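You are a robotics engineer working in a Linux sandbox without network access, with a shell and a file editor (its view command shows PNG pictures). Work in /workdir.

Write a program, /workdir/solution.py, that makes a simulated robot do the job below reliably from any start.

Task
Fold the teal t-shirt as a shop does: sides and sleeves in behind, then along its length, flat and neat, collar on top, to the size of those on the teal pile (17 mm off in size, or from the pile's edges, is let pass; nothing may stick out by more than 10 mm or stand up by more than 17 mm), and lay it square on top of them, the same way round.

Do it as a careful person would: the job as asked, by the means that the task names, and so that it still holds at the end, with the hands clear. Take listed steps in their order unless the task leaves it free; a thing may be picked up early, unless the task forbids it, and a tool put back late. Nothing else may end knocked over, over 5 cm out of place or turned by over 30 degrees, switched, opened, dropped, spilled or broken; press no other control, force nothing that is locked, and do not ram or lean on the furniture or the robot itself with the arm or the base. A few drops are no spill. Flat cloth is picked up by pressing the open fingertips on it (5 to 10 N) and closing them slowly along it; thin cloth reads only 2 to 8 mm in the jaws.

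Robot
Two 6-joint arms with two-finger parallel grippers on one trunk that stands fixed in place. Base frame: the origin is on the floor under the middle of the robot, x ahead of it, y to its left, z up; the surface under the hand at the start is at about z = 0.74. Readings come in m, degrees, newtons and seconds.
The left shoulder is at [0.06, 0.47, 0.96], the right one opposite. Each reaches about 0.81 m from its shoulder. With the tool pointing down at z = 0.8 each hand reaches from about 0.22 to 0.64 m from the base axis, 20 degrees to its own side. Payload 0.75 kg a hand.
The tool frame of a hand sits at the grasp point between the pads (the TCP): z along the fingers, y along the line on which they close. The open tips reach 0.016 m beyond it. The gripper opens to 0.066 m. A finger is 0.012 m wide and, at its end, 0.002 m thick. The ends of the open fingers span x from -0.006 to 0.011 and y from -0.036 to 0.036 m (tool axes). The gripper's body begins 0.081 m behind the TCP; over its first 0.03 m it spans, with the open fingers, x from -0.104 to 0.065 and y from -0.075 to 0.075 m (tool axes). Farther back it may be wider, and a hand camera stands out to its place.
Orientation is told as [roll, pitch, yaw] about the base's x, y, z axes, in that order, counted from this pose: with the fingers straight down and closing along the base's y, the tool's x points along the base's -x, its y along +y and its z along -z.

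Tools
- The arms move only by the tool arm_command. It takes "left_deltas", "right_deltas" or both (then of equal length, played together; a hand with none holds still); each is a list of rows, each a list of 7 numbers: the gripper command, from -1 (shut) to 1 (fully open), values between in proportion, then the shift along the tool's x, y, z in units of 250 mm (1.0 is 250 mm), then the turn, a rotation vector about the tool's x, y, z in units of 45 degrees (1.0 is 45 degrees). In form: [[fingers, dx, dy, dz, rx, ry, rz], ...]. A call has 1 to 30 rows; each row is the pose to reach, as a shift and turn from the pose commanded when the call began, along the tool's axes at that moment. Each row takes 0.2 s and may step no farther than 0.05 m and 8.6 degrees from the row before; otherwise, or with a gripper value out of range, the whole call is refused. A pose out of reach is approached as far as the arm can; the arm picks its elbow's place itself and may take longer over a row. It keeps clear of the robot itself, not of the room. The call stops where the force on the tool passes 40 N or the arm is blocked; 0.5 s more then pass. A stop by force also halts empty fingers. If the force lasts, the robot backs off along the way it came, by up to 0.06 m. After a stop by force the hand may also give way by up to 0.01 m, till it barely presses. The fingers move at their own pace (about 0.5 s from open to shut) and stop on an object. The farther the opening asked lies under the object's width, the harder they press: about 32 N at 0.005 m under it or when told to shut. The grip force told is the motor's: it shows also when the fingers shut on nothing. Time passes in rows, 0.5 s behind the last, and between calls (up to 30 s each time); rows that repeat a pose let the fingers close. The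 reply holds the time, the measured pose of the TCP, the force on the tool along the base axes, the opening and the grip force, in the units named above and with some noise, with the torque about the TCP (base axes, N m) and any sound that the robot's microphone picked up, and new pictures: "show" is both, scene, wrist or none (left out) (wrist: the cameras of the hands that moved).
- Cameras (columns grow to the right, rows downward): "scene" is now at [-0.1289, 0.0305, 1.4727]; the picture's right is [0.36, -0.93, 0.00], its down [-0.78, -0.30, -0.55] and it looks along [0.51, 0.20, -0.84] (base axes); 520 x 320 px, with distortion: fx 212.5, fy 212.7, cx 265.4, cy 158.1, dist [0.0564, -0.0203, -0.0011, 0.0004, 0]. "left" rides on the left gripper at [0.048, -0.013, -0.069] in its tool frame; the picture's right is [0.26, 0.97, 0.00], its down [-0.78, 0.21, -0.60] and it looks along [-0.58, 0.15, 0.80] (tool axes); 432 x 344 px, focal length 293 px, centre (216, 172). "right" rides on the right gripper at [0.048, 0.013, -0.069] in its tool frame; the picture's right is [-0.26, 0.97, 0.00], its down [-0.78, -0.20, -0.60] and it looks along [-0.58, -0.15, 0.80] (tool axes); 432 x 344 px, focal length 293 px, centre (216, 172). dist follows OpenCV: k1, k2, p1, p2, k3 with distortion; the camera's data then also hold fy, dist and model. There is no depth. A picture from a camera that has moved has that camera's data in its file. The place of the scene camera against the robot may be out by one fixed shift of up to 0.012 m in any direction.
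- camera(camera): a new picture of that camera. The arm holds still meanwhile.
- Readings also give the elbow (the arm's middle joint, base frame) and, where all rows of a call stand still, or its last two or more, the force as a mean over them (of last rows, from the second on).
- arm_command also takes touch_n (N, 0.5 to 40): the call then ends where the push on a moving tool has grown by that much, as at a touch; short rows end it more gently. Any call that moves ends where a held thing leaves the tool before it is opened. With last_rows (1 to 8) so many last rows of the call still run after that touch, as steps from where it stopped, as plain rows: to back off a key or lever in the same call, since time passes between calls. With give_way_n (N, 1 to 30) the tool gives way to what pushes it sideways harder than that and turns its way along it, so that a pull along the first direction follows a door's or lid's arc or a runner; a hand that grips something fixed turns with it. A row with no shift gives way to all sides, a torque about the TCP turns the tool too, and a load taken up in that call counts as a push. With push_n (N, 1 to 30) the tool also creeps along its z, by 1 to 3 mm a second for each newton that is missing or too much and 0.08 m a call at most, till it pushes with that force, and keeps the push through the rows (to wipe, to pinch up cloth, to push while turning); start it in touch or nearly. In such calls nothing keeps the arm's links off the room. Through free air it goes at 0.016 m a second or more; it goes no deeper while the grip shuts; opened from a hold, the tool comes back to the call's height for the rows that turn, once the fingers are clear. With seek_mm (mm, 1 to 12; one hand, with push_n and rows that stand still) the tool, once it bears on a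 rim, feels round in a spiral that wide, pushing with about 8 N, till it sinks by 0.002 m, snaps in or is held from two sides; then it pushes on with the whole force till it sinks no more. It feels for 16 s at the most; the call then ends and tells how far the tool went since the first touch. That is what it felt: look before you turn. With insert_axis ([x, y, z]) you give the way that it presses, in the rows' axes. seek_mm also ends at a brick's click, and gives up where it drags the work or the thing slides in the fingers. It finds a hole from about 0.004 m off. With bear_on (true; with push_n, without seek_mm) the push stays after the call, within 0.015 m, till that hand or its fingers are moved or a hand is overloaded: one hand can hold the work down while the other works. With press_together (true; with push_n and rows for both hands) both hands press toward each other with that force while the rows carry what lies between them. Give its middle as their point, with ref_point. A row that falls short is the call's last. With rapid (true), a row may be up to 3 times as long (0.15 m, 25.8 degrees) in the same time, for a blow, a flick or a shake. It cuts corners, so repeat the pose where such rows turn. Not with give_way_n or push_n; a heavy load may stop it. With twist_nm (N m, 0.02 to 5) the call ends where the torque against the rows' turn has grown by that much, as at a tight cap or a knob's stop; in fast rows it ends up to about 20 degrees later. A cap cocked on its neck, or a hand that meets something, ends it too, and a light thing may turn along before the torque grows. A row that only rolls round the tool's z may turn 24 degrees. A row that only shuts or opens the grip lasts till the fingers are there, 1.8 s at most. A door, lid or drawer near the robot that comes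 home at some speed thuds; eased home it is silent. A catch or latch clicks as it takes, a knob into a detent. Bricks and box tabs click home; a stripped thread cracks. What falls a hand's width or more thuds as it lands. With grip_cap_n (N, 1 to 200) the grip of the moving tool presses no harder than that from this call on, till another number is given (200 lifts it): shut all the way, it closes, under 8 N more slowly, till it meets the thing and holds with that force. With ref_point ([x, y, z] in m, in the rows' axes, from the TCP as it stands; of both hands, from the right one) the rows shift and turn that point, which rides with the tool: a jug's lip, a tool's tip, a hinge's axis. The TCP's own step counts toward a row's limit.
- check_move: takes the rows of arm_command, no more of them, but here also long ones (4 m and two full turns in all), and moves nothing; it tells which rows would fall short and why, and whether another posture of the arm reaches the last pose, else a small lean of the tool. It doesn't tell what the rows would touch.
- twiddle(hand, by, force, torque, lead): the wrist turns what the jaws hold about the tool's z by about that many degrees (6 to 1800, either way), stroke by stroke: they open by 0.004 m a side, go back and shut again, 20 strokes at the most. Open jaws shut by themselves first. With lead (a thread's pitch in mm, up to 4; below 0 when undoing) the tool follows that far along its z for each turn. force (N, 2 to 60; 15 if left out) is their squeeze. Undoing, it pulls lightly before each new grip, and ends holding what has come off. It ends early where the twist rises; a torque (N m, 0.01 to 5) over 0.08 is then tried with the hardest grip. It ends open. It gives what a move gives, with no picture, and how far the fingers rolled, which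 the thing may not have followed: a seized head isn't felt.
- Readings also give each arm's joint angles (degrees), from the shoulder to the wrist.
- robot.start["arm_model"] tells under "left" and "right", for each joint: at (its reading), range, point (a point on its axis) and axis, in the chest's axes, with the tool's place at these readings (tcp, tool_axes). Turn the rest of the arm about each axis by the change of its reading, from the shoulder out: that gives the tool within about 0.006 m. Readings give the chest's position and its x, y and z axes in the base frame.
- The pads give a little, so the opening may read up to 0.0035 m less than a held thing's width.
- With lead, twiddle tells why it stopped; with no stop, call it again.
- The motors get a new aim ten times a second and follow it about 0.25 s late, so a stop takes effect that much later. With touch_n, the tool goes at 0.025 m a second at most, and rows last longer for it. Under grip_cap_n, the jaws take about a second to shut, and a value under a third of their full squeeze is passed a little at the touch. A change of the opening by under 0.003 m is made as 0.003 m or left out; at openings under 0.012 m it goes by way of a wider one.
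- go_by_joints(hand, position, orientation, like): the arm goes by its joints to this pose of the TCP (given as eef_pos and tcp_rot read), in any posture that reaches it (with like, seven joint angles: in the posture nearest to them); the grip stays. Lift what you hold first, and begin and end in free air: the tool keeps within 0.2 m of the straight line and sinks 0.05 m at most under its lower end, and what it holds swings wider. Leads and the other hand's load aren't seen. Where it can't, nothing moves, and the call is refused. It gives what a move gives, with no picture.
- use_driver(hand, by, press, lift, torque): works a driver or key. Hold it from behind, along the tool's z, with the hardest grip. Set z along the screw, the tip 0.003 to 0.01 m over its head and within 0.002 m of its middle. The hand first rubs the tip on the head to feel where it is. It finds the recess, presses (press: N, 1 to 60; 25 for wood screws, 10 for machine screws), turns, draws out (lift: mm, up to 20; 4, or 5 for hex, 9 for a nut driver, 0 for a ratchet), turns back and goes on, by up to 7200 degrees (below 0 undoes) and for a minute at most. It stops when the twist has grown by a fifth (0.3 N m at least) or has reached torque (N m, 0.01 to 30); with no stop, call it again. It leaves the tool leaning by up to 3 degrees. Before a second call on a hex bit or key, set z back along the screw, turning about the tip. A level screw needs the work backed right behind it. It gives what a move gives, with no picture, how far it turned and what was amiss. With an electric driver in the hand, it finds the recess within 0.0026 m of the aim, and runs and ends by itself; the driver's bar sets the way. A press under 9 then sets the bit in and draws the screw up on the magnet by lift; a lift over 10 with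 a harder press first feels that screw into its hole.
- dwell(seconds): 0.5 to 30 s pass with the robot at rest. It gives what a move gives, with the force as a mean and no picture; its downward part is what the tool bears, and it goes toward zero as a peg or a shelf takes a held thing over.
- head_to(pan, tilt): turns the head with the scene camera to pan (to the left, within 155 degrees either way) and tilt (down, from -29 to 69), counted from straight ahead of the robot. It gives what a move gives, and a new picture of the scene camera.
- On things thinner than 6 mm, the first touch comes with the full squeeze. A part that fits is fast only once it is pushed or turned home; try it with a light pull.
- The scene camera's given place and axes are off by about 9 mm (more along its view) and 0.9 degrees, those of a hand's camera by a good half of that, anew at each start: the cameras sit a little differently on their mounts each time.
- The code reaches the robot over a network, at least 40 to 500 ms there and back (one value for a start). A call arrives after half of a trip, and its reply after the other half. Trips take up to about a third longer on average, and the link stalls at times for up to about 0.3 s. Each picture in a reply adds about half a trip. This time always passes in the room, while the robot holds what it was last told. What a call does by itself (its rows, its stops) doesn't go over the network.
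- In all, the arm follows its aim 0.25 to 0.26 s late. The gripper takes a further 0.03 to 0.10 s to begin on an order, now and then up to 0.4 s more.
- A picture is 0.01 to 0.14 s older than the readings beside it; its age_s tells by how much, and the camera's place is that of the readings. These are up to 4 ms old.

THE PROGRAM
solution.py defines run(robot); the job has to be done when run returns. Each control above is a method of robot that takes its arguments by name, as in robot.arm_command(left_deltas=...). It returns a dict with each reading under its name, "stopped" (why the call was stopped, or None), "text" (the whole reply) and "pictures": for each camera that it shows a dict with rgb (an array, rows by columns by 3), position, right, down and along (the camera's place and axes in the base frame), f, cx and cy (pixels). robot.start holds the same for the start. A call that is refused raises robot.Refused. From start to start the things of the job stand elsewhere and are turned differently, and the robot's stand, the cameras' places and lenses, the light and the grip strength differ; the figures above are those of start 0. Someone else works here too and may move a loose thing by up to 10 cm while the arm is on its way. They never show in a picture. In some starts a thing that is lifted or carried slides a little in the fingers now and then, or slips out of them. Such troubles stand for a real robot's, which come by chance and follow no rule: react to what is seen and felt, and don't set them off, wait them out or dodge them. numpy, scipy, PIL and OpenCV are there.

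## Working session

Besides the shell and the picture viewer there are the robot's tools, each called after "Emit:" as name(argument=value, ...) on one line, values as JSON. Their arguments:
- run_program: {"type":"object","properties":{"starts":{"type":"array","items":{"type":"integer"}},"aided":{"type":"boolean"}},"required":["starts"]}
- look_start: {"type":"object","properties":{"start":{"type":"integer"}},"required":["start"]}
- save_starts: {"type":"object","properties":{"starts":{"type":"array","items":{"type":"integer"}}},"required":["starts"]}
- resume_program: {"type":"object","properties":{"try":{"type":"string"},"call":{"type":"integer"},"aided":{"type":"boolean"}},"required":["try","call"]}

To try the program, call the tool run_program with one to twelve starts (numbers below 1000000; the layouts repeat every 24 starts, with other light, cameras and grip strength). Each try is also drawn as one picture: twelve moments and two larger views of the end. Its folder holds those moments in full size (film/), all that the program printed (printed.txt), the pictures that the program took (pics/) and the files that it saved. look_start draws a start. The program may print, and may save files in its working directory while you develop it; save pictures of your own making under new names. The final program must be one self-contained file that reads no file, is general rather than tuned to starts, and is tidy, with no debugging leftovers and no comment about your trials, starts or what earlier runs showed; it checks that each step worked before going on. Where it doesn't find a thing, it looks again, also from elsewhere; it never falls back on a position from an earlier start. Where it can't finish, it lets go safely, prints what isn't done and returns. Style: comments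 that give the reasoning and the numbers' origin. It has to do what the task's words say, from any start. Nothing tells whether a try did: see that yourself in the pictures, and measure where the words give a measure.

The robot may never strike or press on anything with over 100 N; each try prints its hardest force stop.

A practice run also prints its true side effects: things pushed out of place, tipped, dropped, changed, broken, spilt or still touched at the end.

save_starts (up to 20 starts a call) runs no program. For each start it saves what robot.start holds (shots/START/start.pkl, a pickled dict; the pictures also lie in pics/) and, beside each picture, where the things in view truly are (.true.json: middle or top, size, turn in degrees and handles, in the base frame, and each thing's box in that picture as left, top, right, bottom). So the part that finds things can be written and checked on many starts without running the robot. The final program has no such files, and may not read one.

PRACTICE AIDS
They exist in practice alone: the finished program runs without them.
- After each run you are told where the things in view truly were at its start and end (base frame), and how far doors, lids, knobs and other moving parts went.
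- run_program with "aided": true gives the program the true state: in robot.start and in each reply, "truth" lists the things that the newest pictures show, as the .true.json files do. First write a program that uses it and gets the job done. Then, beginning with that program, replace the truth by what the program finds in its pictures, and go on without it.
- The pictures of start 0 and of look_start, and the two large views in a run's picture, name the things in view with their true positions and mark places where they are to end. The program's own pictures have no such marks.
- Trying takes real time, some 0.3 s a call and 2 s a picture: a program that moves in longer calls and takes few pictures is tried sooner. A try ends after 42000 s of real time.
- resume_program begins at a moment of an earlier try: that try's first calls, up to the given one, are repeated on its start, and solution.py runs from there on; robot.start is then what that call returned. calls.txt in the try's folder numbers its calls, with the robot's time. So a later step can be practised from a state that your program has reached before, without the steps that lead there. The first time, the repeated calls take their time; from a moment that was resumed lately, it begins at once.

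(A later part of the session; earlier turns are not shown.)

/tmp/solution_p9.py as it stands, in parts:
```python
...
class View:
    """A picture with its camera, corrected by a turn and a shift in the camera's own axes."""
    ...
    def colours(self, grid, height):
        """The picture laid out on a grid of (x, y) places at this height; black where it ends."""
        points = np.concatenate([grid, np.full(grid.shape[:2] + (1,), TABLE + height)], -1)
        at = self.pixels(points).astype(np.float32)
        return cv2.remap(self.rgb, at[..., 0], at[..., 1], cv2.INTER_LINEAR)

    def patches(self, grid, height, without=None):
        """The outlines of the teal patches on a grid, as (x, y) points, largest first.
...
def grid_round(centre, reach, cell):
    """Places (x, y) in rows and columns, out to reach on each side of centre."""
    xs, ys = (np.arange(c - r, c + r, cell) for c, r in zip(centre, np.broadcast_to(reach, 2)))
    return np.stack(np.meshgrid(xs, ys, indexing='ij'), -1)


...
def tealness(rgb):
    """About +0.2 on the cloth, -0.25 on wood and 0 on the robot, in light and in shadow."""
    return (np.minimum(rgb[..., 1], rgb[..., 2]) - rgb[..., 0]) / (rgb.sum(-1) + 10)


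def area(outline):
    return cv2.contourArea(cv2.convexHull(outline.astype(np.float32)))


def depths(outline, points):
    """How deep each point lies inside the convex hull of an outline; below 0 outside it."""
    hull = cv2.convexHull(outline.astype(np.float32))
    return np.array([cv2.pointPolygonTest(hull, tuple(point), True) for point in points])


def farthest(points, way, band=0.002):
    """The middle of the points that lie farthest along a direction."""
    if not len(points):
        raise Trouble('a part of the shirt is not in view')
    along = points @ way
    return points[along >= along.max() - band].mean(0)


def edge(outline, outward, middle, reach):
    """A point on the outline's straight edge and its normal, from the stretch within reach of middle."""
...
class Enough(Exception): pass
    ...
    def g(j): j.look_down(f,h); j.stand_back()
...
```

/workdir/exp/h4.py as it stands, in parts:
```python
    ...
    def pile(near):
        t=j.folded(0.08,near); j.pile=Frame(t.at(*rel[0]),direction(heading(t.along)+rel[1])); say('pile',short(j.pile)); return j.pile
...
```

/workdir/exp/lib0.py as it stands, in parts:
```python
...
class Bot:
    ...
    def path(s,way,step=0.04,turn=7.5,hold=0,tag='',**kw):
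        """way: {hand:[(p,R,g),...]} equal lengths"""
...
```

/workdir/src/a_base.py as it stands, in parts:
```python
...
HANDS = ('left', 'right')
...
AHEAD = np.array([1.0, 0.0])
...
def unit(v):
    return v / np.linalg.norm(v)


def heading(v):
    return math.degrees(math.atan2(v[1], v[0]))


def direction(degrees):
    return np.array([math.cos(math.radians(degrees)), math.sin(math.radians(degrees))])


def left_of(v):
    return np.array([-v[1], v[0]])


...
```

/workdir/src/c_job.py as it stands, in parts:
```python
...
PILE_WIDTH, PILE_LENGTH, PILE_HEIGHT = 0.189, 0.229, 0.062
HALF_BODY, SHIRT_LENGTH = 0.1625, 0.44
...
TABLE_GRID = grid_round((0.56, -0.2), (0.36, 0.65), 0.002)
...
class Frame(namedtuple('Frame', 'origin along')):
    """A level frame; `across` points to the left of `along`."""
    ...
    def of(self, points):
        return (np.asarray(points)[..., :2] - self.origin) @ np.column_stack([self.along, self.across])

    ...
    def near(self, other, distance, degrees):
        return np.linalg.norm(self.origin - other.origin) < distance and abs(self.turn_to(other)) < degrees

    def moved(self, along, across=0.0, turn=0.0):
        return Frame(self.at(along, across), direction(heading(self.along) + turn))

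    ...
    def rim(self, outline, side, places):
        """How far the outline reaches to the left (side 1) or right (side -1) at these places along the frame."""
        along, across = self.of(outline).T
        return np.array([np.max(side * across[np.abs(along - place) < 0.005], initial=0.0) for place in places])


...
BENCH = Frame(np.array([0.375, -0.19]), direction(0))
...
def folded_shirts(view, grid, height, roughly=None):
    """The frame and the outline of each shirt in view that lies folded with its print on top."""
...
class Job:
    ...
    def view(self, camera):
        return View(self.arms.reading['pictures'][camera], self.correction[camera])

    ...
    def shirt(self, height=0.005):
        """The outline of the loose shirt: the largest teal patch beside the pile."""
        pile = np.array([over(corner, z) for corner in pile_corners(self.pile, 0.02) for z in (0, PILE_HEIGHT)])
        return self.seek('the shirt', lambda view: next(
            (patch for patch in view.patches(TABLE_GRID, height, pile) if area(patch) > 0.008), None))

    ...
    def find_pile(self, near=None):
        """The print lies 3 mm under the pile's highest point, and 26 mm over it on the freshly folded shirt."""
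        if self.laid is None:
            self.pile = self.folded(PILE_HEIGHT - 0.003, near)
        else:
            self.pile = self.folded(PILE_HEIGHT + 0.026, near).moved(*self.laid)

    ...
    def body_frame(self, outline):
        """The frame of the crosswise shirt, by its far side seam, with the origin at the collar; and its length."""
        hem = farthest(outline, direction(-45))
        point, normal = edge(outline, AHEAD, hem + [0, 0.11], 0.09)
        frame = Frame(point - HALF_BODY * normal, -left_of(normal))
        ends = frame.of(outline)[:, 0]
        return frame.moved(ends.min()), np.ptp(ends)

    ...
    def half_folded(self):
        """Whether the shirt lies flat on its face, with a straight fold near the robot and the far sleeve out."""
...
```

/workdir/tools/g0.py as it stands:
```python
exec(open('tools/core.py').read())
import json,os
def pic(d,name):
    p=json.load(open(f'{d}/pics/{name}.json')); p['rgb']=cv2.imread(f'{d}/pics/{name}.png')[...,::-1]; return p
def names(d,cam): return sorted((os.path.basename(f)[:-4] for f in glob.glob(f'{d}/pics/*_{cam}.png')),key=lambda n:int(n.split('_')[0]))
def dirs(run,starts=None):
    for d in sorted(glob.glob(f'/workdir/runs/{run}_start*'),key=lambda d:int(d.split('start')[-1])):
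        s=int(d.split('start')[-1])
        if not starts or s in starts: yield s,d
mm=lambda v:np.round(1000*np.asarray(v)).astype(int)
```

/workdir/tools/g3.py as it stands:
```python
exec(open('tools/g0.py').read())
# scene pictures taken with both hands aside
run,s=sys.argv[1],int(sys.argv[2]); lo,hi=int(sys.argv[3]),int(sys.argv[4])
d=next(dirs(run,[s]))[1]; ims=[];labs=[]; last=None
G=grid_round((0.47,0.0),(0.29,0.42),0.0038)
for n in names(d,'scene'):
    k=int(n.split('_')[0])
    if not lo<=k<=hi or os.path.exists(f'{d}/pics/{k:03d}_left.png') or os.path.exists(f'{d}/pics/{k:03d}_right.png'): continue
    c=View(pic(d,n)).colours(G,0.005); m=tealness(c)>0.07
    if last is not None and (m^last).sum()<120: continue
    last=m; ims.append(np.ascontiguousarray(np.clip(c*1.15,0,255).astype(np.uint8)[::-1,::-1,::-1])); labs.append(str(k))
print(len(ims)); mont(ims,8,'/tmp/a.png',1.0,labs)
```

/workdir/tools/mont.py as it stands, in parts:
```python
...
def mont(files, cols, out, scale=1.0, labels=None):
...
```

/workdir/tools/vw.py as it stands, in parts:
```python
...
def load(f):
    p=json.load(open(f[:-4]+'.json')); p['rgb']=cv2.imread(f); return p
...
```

View /tmp/a.png

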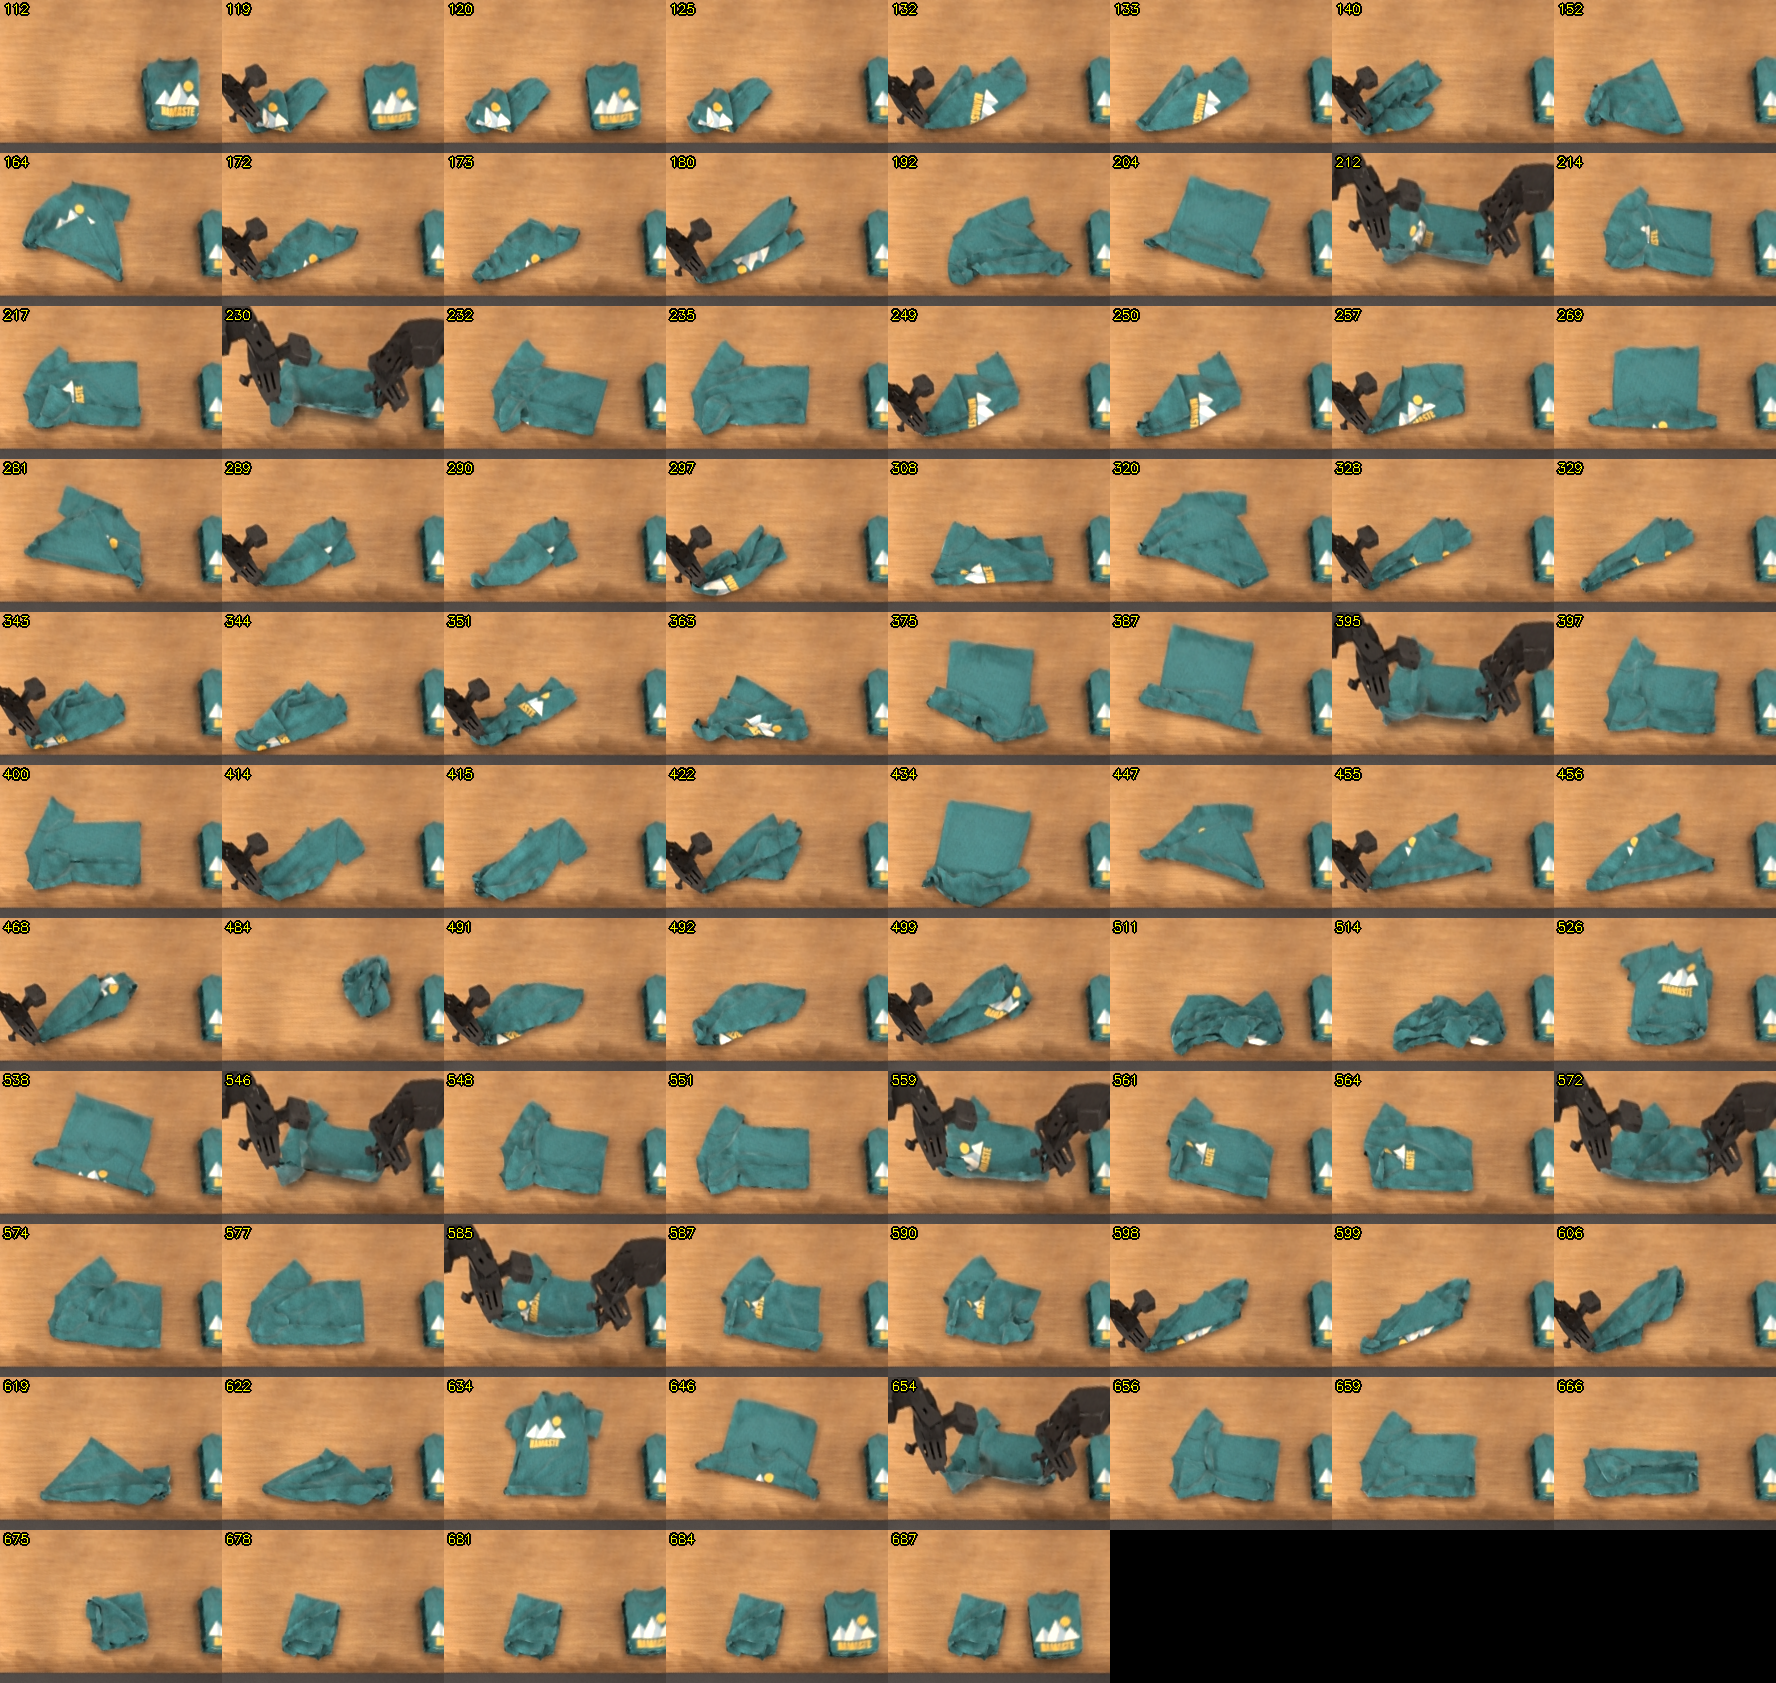

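```bash
cd /workdir && cat > tools/g4.py <<'E'
exec(open('tools/g0.py').read())
run,s=sys.argv[1],int(sys.argv[2]); d=next(dirs(run,[s]))[1]; ims=[];labs=[]
for n in sys.argv[3].split(','):
    n=n[:-1].zfill(3)+'_'+{'l':'left','r':'right','s':'scene'}[n[-1]]
    if os.path.exists(f'{d}/pics/{n}.png'): ims.append(cv2.resize(cv2.imread(f'{d}/pics/{n}.png'),(432,344))); labs.append(n); print(n,pic(d,n)['position'])
mont(ims,int(sys.argv[4]),'/tmp/a.png',float(sys.argv[5]),labs)
E
ls runs/101_start390/pics | grep -E '^(23[5-9]|24[0-2]|40[0-6]).*png' | tr '\n' ' '; python3 tools/g4.py 101 390 236l,236r,401l,401r,218l,218r,660l,660r 4 0.9
```

```text
235_scene.png 236_left.png 236_right.png 237_scene.png 238_left.png 238_right.png 239_scene.png 240_left.png 240_right.png 241_scene.png 242_scene.png 400_scene.png 401_left.png 401_right.png 403_scene.png 404_left.png 404_right.png 406_scene.png 236_left [0.5761, 0.2897, 0.8463]
236_right [0.5327, -0.0564, 0.8657]
401_left [0.5903, 0.3152, 0.8403]
401_right [0.5411, -0.0534, 0.8682]
218_left [0.5632, 0.2782, 0.8534]
218_right [0.5418, -0.0482, 0.8703]
660_left [0.581, 0.285, 0.8417]
660_right [0.531, -0.0565, 0.8627]
```

View /tmp/a.png

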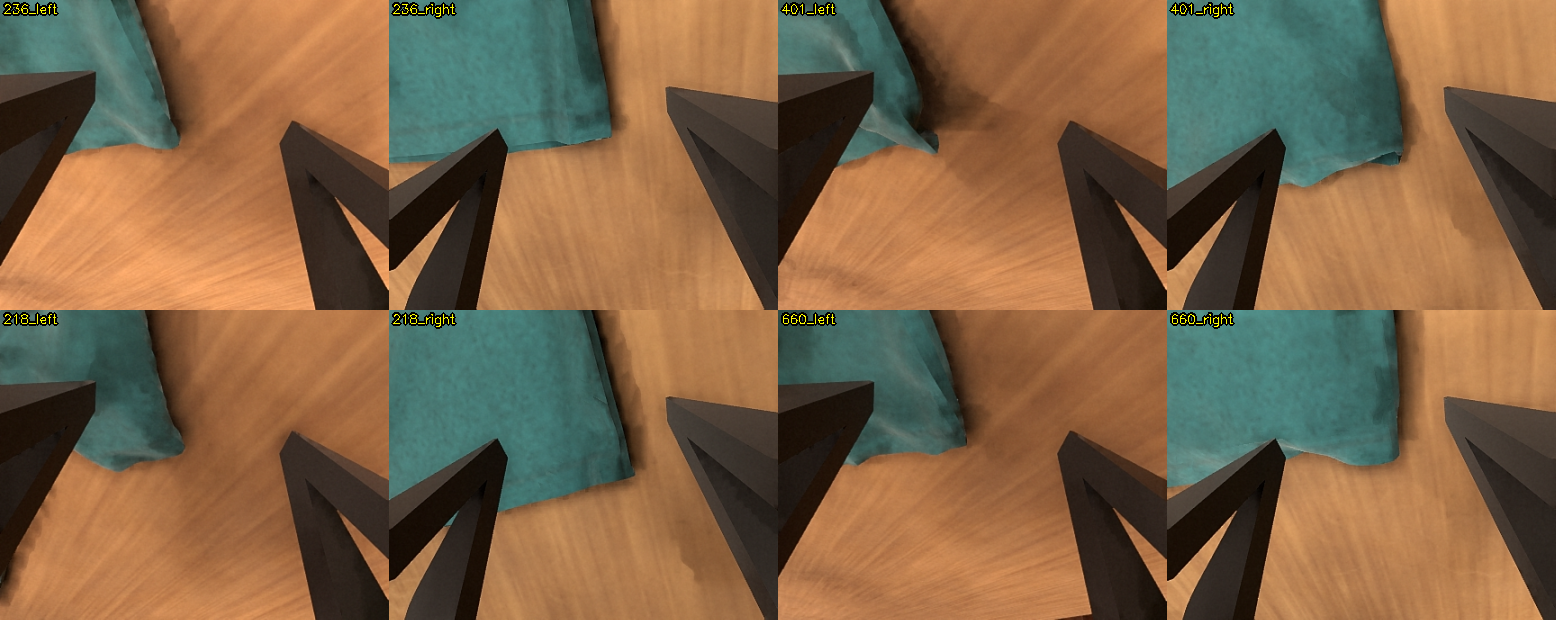

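```bash
cd /workdir && sed -i 's/(0.29,0.42),0.0038/(0.29,0.40),0.0045/; s/mont(ims,8/mont(ims,10/' tools/g3.py && python3 tools/g3.py 101 391 120 770
```

```text
87
```

View /tmp/a.png

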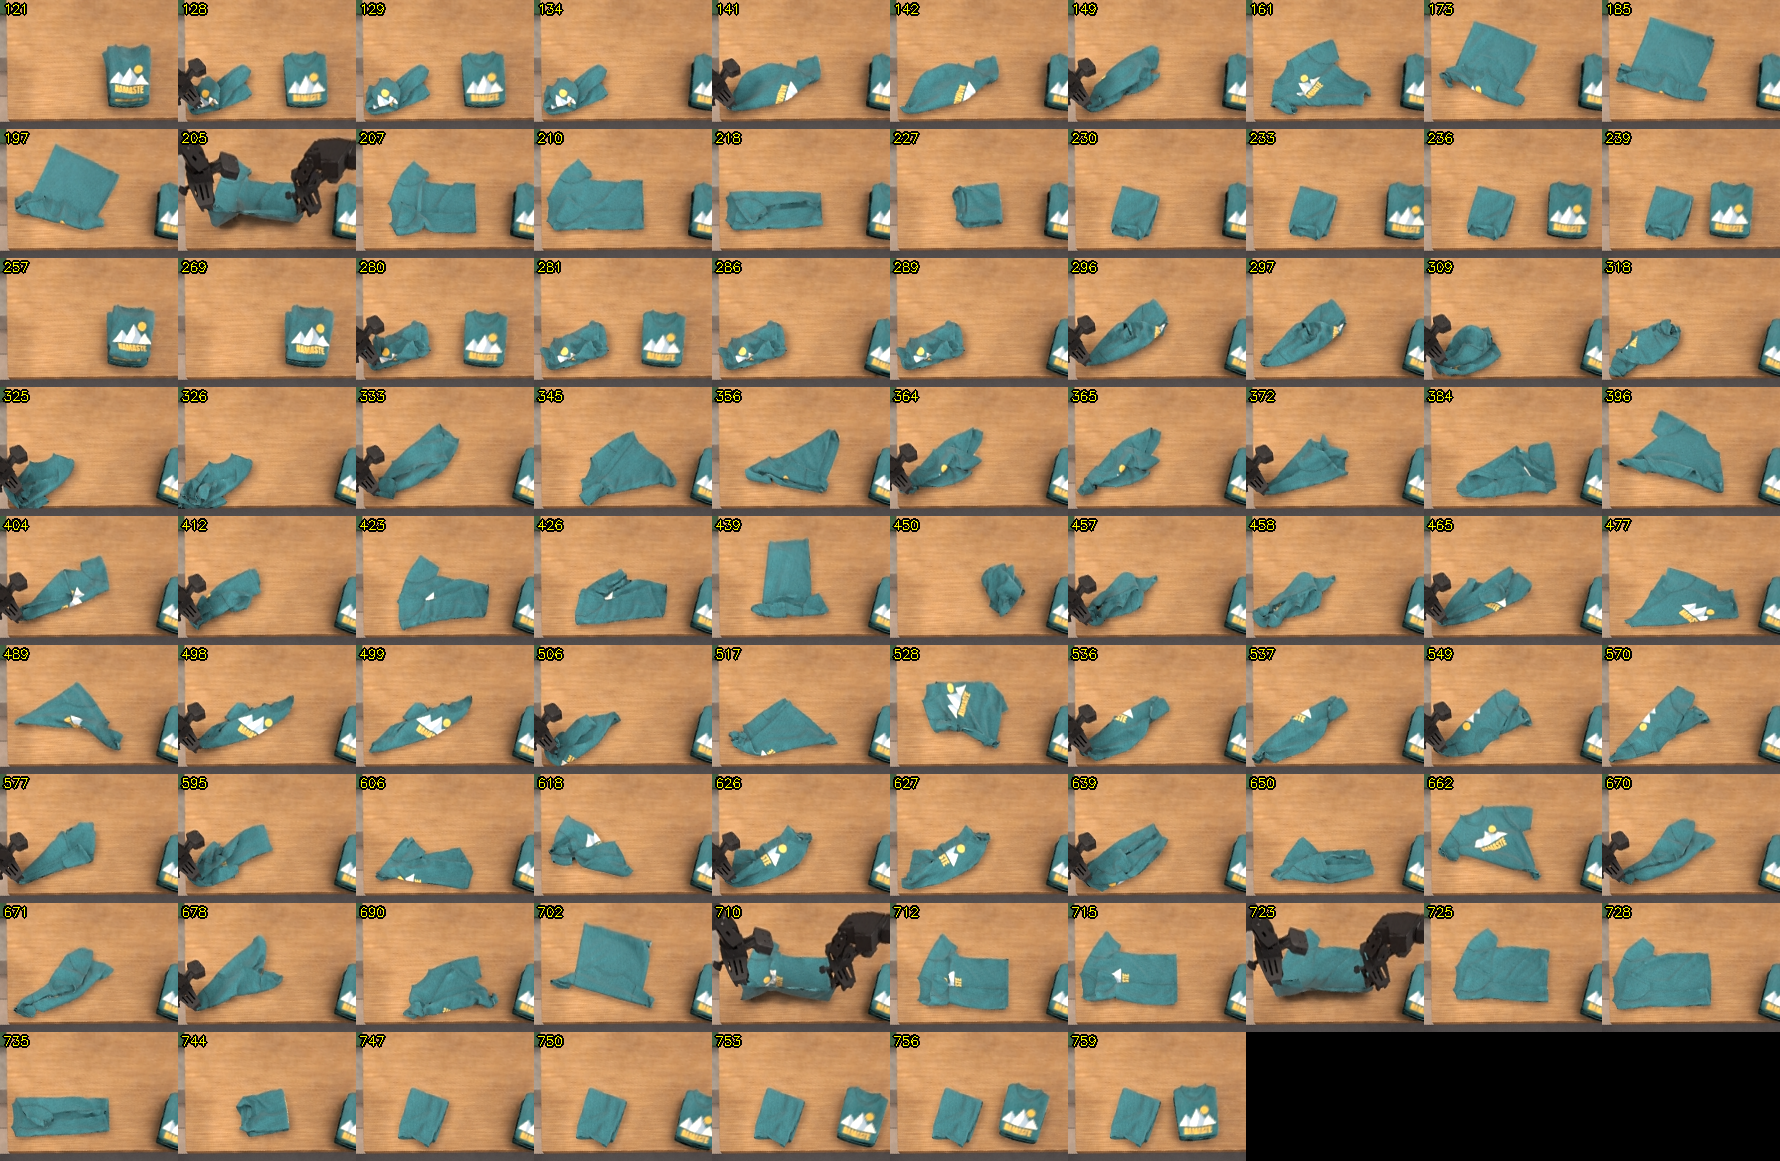

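```bash
cd /workdir && python3 tools/g3.py 101 406 8 792
```

```text
108
```

View /tmp/a.png

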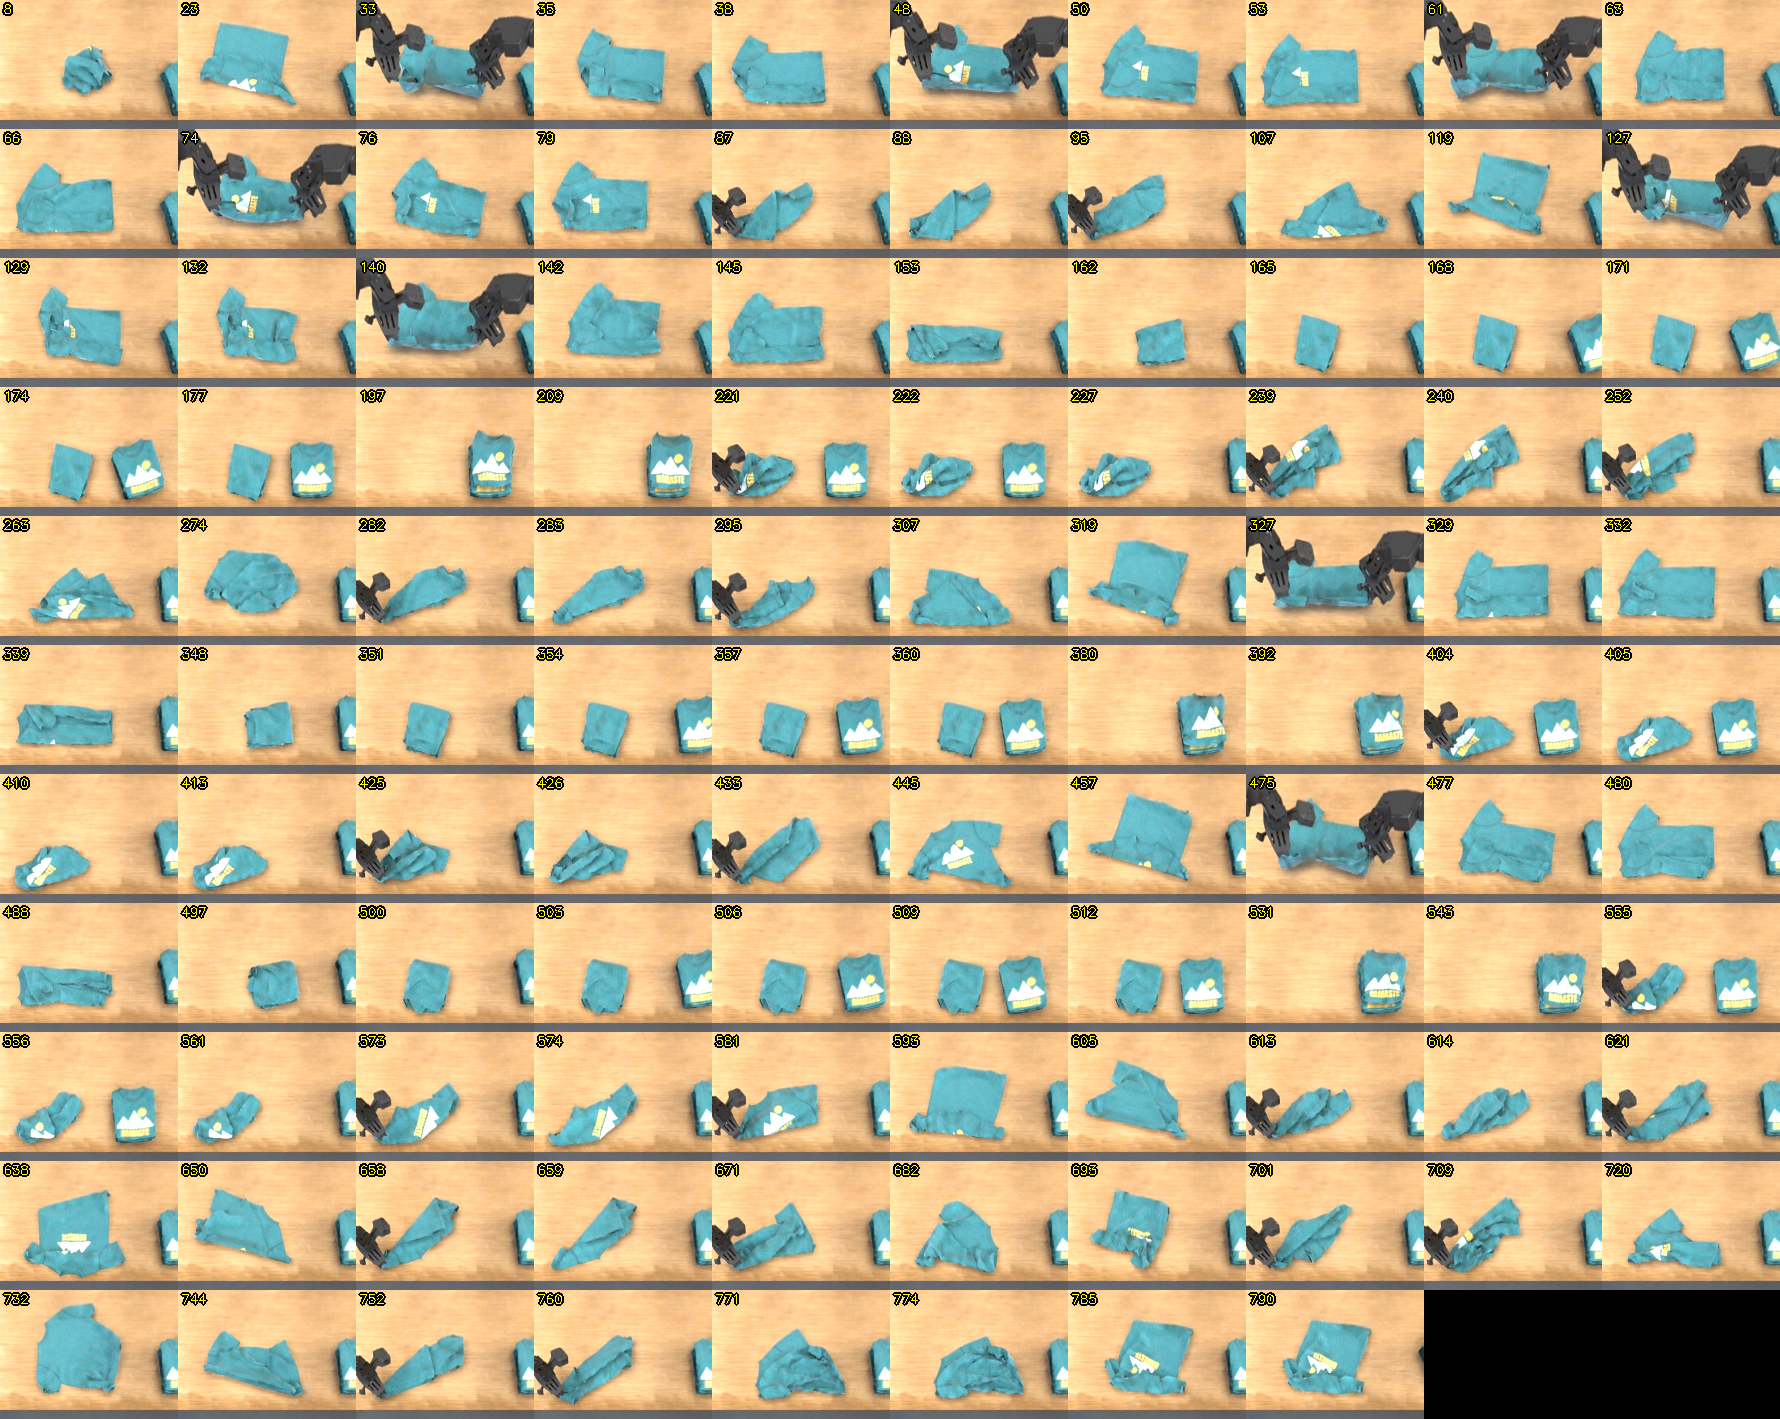

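```bash
cd /workdir && cat >> tools/g0.py <<'E'
class R0:
    def __init__(s,r): s.start=r
def jobon(d,n,pile=(0.375,-0.45)):
    r={'pictures':{'scene':pic(d,f'{n:03d}_scene')}}
    for h in HANDS: r[h+'_tcp_rot']=[0,0,0]; r[h+'_eef_pos']=[0.3,0,1]
    j=Job(R0(r)); j.turn_head=lambda *a:j.view('scene'); j.pile=Frame(np.array(pile),AHEAD); j.find_pile(j.pile); return j
E
cat > tools/g5.py <<'E'
exec(open('tools/g0.py').read())
for s,ns in ((406,(38,66,145,332,480)),(390,(235,400,551,577,659)),(391,(210,728))):
    d=next(dirs('101',[s]))[1]
    for n in ns:
        j=jobon(d,n); o=j.shirt(); frame,length=j.body_frame(o)
        cuff = frame.of(farthest(o, unit(frame.across - 0.35 * frame.along))); fold = frame.rim(o, -1, np.arange(0.02, 0.41, 0.02))
        neck = o[np.linalg.norm(o - frame.origin, axis=1) < 0.045]
        print(s,n,j.half_folded(),'len',mm(length),'cuff',mm(cuff),mm(np.linalg.norm(cuff-(0.11,0.245))),'dip',round(1000*depths(o,neck).max(initial=0),1),'fold',mm(fold),mm(fold[-8:].mean()))
print()
for s,ns in ((390,(152,192,269,308,363,434,511,619)),(391,(161,345,384,423,477,517,606,650,690)),(406,(107,263,307,445,593,638,682,720,771))):
    d=next(dirs('101',[s]))[1]
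    for n in ns:
        j=jobon(d,n); outline=j.shirt()
        right, left = farthest(outline, direction(-52)), farthest(outline, direction(28))
        frame = Frame((left + right) / 2, -left_of(unit(left - right+1e-9)))
        seams = np.array([frame.rim(outline, side, (-0.04, -0.09)) for side in (1, -1)])
        print(s,n,mm(seams-HALF_BODY).ravel(),round(area(outline),3),round(heading(frame.along)),'OPEN' if not(np.abs(seams - HALF_BODY).max() > 0.025 or area(outline) < 0.095) else '')
print()
d=next(dirs('101',[391]))[1]
j=jobon(d,8,(0.42,-0.64)); print('home',j.pile.origin,heading(j.pile.along))
for n in names(d,'scene')[-8:]:
    V=View(pic(d,n)); print(n,[(f.origin.round(3),round(heading(f.along))) for f,_ in folded_shirts(V,TABLE_GRID,0.088,AHEAD)][:1])
E
python3 tools/g5.py; cat > tools/g6.py <<'E'
exec(open('tools/g0.py').read())
ims=[];labs=[]
for s,d in dirs(sys.argv[1]):
    downs=[n for n in names(d,'right') if (lambda p:p['along'][2]<-0.99 and p['position'][2]>1.18)(json.load(open(f'{d}/pics/{n}.json')))]
    for a,b in zip(downs[::2],downs[1::2]):
        G=grid_round((0.45,-0.22),(0.25,0.2),0.001); A,B=(View(pic(d,n)).colours(G,0) for n in (a,b))
        ok=[cv2.erode(((tealness(c)<-0.1)&(c[...,0]>0.6*np.percentile(c[...,0],80))).astype(np.uint8),np.ones((25,25))) for c in (A,B)]
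        w=cv2.GaussianBlur((ok[0]*ok[1]).astype(np.float32),(0,0),4)
        hp=lambda c:(cv2.GaussianBlur(c.mean(-1),(0,0),1.5)-cv2.GaussianBlur(c.mean(-1),(0,0),6))*w
        cc=cv2.matchTemplate(hp(B),hp(A)[20:-20,20:-20],cv2.TM_CCORR_NORMED); k=np.unravel_index(cc.argmax(),cc.shape)
        print(s,b,'shift mm',k[0]-20,k[1]-20,round(float(cc.max()),2),'eye diff',mm(np.array(pic(d,b)['position'])-pic(d,a)['position']))
        if s in (390,391) and b[:3] in ('110','119','272','794'):
          for n,h in ((a,PILE_HEIGHT),(b,PILE_HEIGHT+0.013)):
            V=View(pic(d,n)); f,o=[x for x in folded_shirts(V,grid_round(BENCH.origin,0.2,0.001),h,AHEAD) if x[0].near(BENCH,0.12,25)][0]
            if n==a: g,bare=f,o
            u,v=np.meshgrid(np.arange(0.15,-0.15,-0.0007),np.arange(0.135,-0.135,-0.0007),indexing='ij'); GG=g.origin+u[...,None]*g.along+v[...,None]*g.across
            im=np.ascontiguousarray(np.clip(V.colours(GG,h)*1.1,0,255).astype(np.uint8)[...,::-1])
            for x,y in g.of(bare[::4]): cv2.circle(im,(round((0.135-y)/0.0007),round((0.15-x)/0.0007)),0,(0,255,255),1)
            ims.append(im); labs.append(f'{s}.{n}')
mont(ims,4,'/tmp/a.png',1.0,labs)
E
python3 tools/g6.py 101
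```

```text
406 38 False len 415 cuff [ 85 246] 25 dip 7.4 fold [ 0  4 39 48 53 54 55 60 63 62 63 64 65 66 67 68 69 68 67 68] 67
406 66 False len 449 cuff [161 270] 57 dip 5.7 fold [17 24 27 34 37 39 39 40 45 50 53 54 57 58 61 66 69 72 73 73] 66
406 145 True len 434 cuff [135 230] 29 dip 8.0 fold [75 77 80 80 81 80 82 81 82 84 85 85 86 85 85 84 82 81 79 78] 82
406 332 True len 441 cuff [126 242] 16 dip 9.6 fold [47 48 50 50 51 51 51 49 54 54 56 57 59 61 61 64 64 64 65 67] 63
406 480 True len 431 cuff [119 260] 18 dip 11.3 fold [66 69 67 65 65 61 58 56 50 50 54 59 61 67 71 73 74 74 74 58] 69
390 235 False len 446 cuff [122 260] 19 dip 6.5 fold [50 85 85 80 72 60 47 49 54 56 56 55 53 52 52 49 49 52 52 52] 51
390 400 True len 437 cuff [ 97 255] 16 dip 9.7 fold [76 86 86 82 78 73 69 63 55 61 64 66 68 68 70 71 73 73 73 75] 71
390 551 False len 428 cuff [ 97 236] 16 dip 3.4 fold [50 74 95 92 88 81 72 60 61 62 62 63 64 63 65 64 63 65 62 61] 63
390 577 False len 442 cuff [176 241] 66 dip 4.7 fold [60 68 70 70 73 71 71 71 73 74 74 74 74 77 75 75 75 76 72 68] 74
390 659 True len 438 cuff [117 247] 7 dip 5.2 fold [66 72 72 72 72 72 70 68 64 64 66 68 68 68 70 70 72 72 70 72] 70
391 210 True len 434 cuff [142 261] 36 dip 7.1 fold [42 52 53 51 52 51 49 50 48 51 53 54 54 57 55 56 57 57 58 58] 57
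391 728 True len 442 cuff [131 229] 26 dip 8.0 fold [83 85 85 83 81 80 78 76 76 76 76 76 76 76 76 75 73 73 71 73] 74

390 152 [ -2  44 -41 -37] 0.069 22 
390 192 [ 32  66 -50 -55] 0.104 19 
390 269 [  5   9 -11 -13] 0.122 3 OPEN
390 308 [22 32 21 65] 0.084 -9 
390 363 [-25 -28  21  30] 0.071 -28 
390 434 [ 1  3 -5 -9] 0.126 -8 OPEN
390 511 [20 48 19 33] 0.082 0 
390 619 [ 9 25 10 31] 0.082 -20 
391 161 [-21  12 -57  66] 0.1 -22 
391 345 [ -6  14  34 -39] 0.088 -32 
391 384 [  9 135 -75 -72] 0.078 6 
391 423 [14 21 25 40] 0.094 -23 
391 477 [ 7 20 19 48] 0.087 -19 
391 517 [ -2  17  -7 -75] 0.073 -35 
391 606 [-8 11  7 39] 0.071 -11 
391 650 [18 39 28 15] 0.067 -14 
391 690 [ 13  66 -52 -58] 0.079 15 
406 107 [-12   8  -2 -47] 0.075 -33 
406 263 [  8  24  22 -49] 0.075 -33 
406 307 [29 14 64 19] 0.086 -27 
406 445 [ -8  52 -48 -53] 0.106 -4 
406 593 [  5  11  -9 -15] 0.115 -5 OPEN
406 638 [ 12  22 -13 -22] 0.129 13 OPEN
406 682 [-47 -60 -21  32] 0.082 -28 
406 720 [-12   5  17  16] 0.074 -34 
406 771 [-53 -37  18  83] 0.088 -33 

home [ 0.4277 -0.6246] -21.362802999647883
803_scene [(array([ 0.388, -0.297]), 20)]
805_scene [(array([ 0.411, -0.442]), 5)]
806_scene [(array([ 0.411, -0.441]), 6)]
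808_scene [(array([ 0.412, -0.515]), 6)]
809_scene [(array([ 0.417, -0.514]), 6)]
811_scene [(array([ 0.393, -0.624]), -22)]
813_scene [(array([ 0.394, -0.623]), -22)]
814_scene [(array([ 0.394, -0.624]), -22)]
389 116_right shift mm 1 0 0.78 eye diff [ 3 -3  0]
390 110_right shift mm 1 0 0.75 eye diff [ 1 -6 -1]
390 721_right shift mm 0 0 0.76 eye diff [ 3 -3  1]
391 119_right shift mm 0 0 0.9 eye diff [-2 -1  1]
391 272_right shift mm -2 0 0.9 eye diff [ 1 -2  0]
391 794_right shift mm 0 1 0.91 eye diff [-1  0  0]
392 117_right shift mm 0 0 0.61 eye diff [ 2 -4  0]
393 117_right shift mm 0 0 0.75 eye diff [ 0 -1  0]
394 108_right shift mm 0 0 0.65 eye diff [-1  2  1]
395 109_right shift mm 0 0 0.91 eye diff [ 1 -6 -1]
396 106_right shift mm 0 -1 0.91 eye diff [-1 -4 -1]
404 110_right shift mm 0 -1 0.81 eye diff [ 3 -6  0]
405 114_right shift mm 1 0 0.86 eye diff [ 2 -5  2]
406 212_right shift mm 1 0 0.87 eye diff [ 2 -6  1]
406 395_right shift mm 0 0 0.84 eye diff [ 2 -3  1]
406 546_right shift mm 0 0 0.83 eye diff [ 1 -6 -1]
407 116_right shift mm -1 1 0.74 eye diff [ 3 -3  2]
```

View /tmp/a.png

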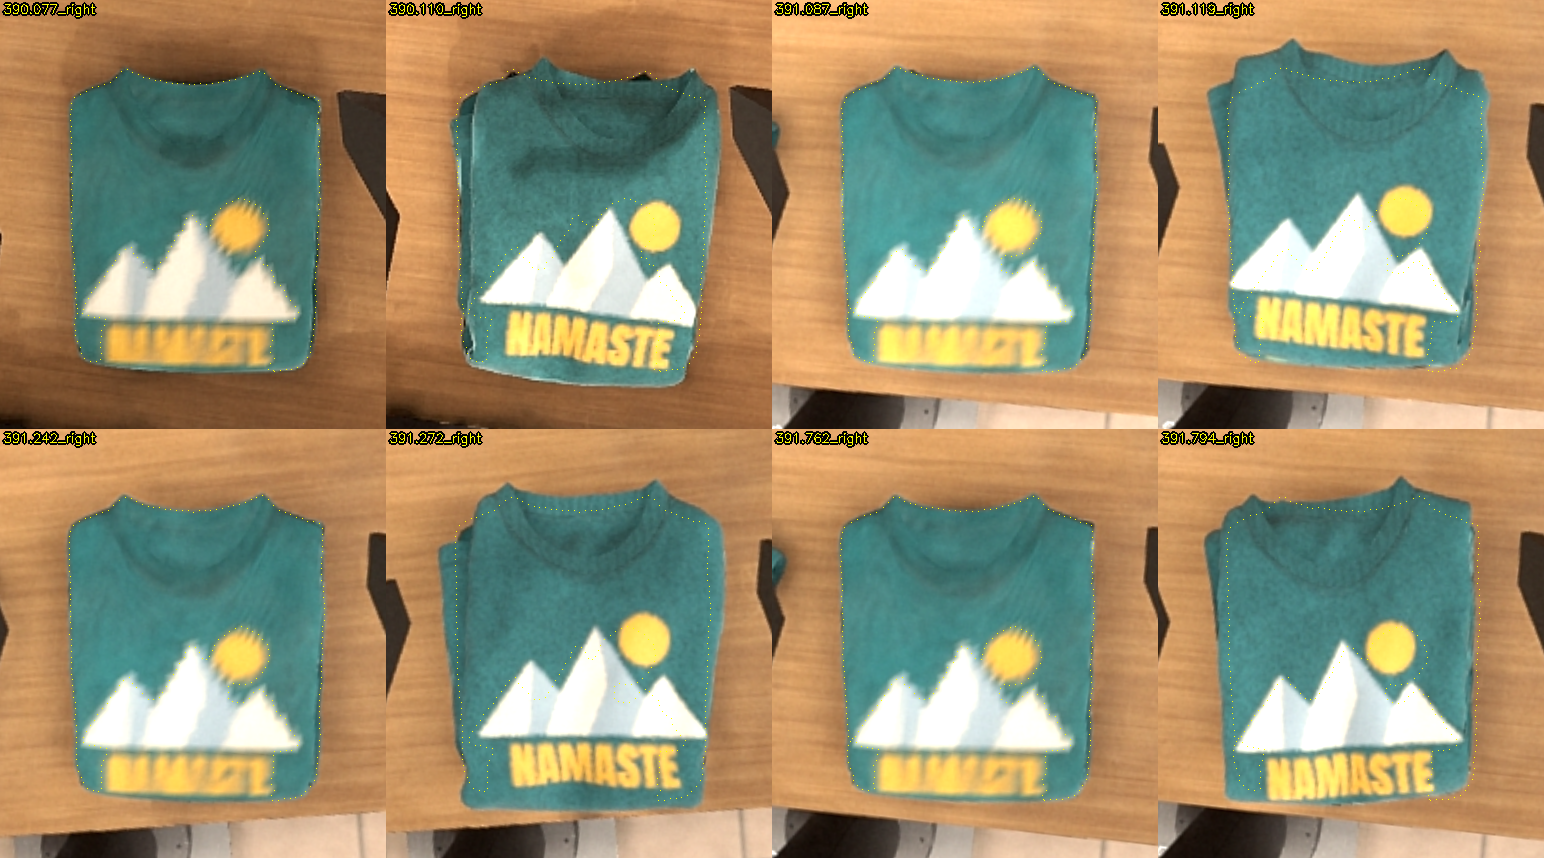

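```bash
cd /workdir && cat > tools/g7.py <<'E'
exec(open('tools/g0.py').read())
ims=[];labs=[]
bad={(390,110),(391,119),(391,272),(391,794),(406,395),(372,105),(372,258),(374,309),(396,106),(394,108)}
for run in ('101','099'):
  for s,d in dirs(run):
    downs=[int(n[:3]) for n in names(d,'right') if (lambda p:p['along'][2]<-0.99 and p['position'][2]>1.185)(json.load(open(f'{d}/pics/{n}.json')))]
    sc=[int(n[:3]) for n in names(d,'scene') if not os.path.exists(f'{d}/pics/{n[:3]}_left.png') and not os.path.exists(f'{d}/pics/{n[:3]}_right.png')]
    if s==378: continue
    for a,b in zip(downs[::2],downs[1::2]):
        prev=[n for n in sc if n<a][::-1]; seq=[]
        for n in prev:
            V=View(pic(d,f'{n:03d}_scene')); P=[p for p in V.patches(grid_round((0.42,0.13),(0.22,0.3),0.002),0.006) if area(p)>0.02 and p.mean(0)[1]>-0.05]
            if not P: continue
            seq.append((n,V,P[0]))
            if np.ptp(P[0][:,1])>0.4: break
        n,V,o=seq[-1]
        p,nr=edge(o,-AHEAD,(o.min(0)+o.max(0))/2,0.18); f=Frame(p,left_of(nr)); f=f.moved(f.of(o)[:,0].min())
        pl=np.array([0.05,0.12,0.2,0.28,0.36,0.41]); al,ac=f.of(o).T
        far=[ac[abs(al-x)<0.006].max(initial=0) for x in pl]; near=[ac[abs(al-x)<0.006].min(initial=0.1) for x in pl]
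        n2,V2,o2=seq[-2]; o2=[p for p in V2.patches(grid_round((0.42,0.1),(0.22,0.25),0.002),0.015) if area(p)>0.02][0]
        p,nr=edge(o2,-AHEAD,o2.mean(0),0.08); f2=Frame(p,left_of(nr)); f2=f2.moved(f2.of(o2)[:,0].min()); al,ac=f2.of(o2).T
        W=[np.ptp(ac[abs(al-x)<0.006]) for x in (0.04,0.07,0.12,0.19)]
        isbad=any(s==x and abs(b-y)<12 for x,y in bad)
        print(s,b,'*' if isbad and s not in (394,396) else ' ','strip far',mm(far),'near',mm(near),'hem w',mm(far[-1]-near[-1]),'packet',mm(W))
        if isbad:
            for (k,VV,oo),hh in ((seq[-1],0.006),(seq[-2],0.015)):
                c=(oo.min(0)+oo.max(0))/2; ims.append(np.ascontiguousarray(np.clip(VV.colours(grid_round(c,(0.115,0.24),0.0012)[:190,:398],hh)*1.3,0,255).astype(np.uint8)[::-1,::-1,::-1])); labs.append(f'{s}.{k}')
mont(ims,4,'/tmp/a.png',1.0,labs)
E
python3 tools/g7.py
```

```text
389 116   strip far [171 169 166 165 159 154] near [ 2 -4  7 -2  0  1] hem w 153 packet [171 175 179 178]
390 110 * strip far [164 164 163 157 151 142] near [ 1 -6  4  0 -2  0] hem w 142 packet [172 180 196 176]
390 721   strip far [179 178 173 161 158 152] near [ 0 -1  4 -1  0  4] hem w 148 packet [200 195 190 184]
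391 119 * strip far [166 163 161 158 152 150] near [ 2 -1  3 -3  2  7] hem w 142 packet [168 178 180 176]
391 272 * strip far [172 170 165 161 156 150] near [ 1  0  0 -1  1  3] hem w 147 packet [184 183 185 183]
391 794 * strip far [173 170 165 165 155 152] near [ 0  1 -1 -2  0  2] hem w 150 packet [177 180 181 184]
392 117   strip far [177 173 168 163 158 153] near [-2  0  1 -2 -1  4] hem w 149 packet [187 188 188 178]
393 117   strip far [171 167 165 164 160 154] near [-2  1  0  0 -2  5] hem w 148 packet [185 186 191 183]
394 108   strip far [171 170 165 159 156 154] near [-8 -4  2 -1  0  2] hem w 152 packet [188 186 186 176]
395 109   strip far [172 170 165 169 165 161] near [-8 -4  2 -1 -2  2] hem w 159 packet [191 187 188 184]
396 106   strip far [173 170 165 160 151 148] near [ 7  0 -1 -2  1  4] hem w 144 packet [178 178 178 178]
404 110   strip far [169 168 164 157 145 146] near [-1 -1  3  0 -1 -1] hem w 147 packet [192 188 187 183]
405 114   strip far [166 164 162 160 150 148] near [-1 -2  3 -1 -1  0] hem w 148 packet [171 174 180 180]
406 212   strip far [169 163 161 161 152 142] near [ 1 -1 -1 -1  2 10] hem w 132 packet [168 173 182 184]
406 395 * strip far [174 173 174 168 151 154] near [ 2 -1  0 -2  1  4] hem w 150 packet [175 176 183 188]
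406 546   strip far [169 165 160 162 159 140] near [-10  -1  12   0  -1  48] hem w 92 packet [184 195 191 185]
407 116   strip far [170 174 169 166 158 156] near [ 6 -3  1  0 -1  2] hem w 154 packet [164 179 185 192]
372 114 * strip far [165 167 167 162 152 152] near [ 4 -2  2 -2  0  3] hem w 148 packet [170 181 185 187]
372 267 * strip far [165 166 166 160 156 149] near [ 2 -3  0 -3  2  7] hem w 142 packet [170 174 178 176]
373 113   strip far [171 170 166 161 159 154] near [ 7 -1  0 -1 -1  2] hem w 152 packet [168 176 186 188]
373 298   strip far [173 171 165 160 156 154] near [ 1 -1  1 -2  0  0] hem w 154 packet [176 178 182 186]Traceback (most recent call last):
  File "/workdir/tools/g7.py", line 22, in <module>
    W=[np.ptp(ac[abs(al-x)<0.006]) for x in (0.04,0.07,0.12,0.19)]
       ~~~~~~^^^^^^^^^^^^^^^^^^^^^
    return _methods._ptp(a, axis=axis, out=out, **kwargs)
           ~~~~~~~~~~~~~^^^^^^^^^^^^^^^^^^^^^^^^^^^^^^^^^
    umr_maximum(a, axis, None, out, keepdims),
    ~~~~~~~~~~~^^^^^^^^^^^^^^^^^^^^^^^^^^^^^^
ValueError: zero-size array to reduction operation maximum which has no identity
```

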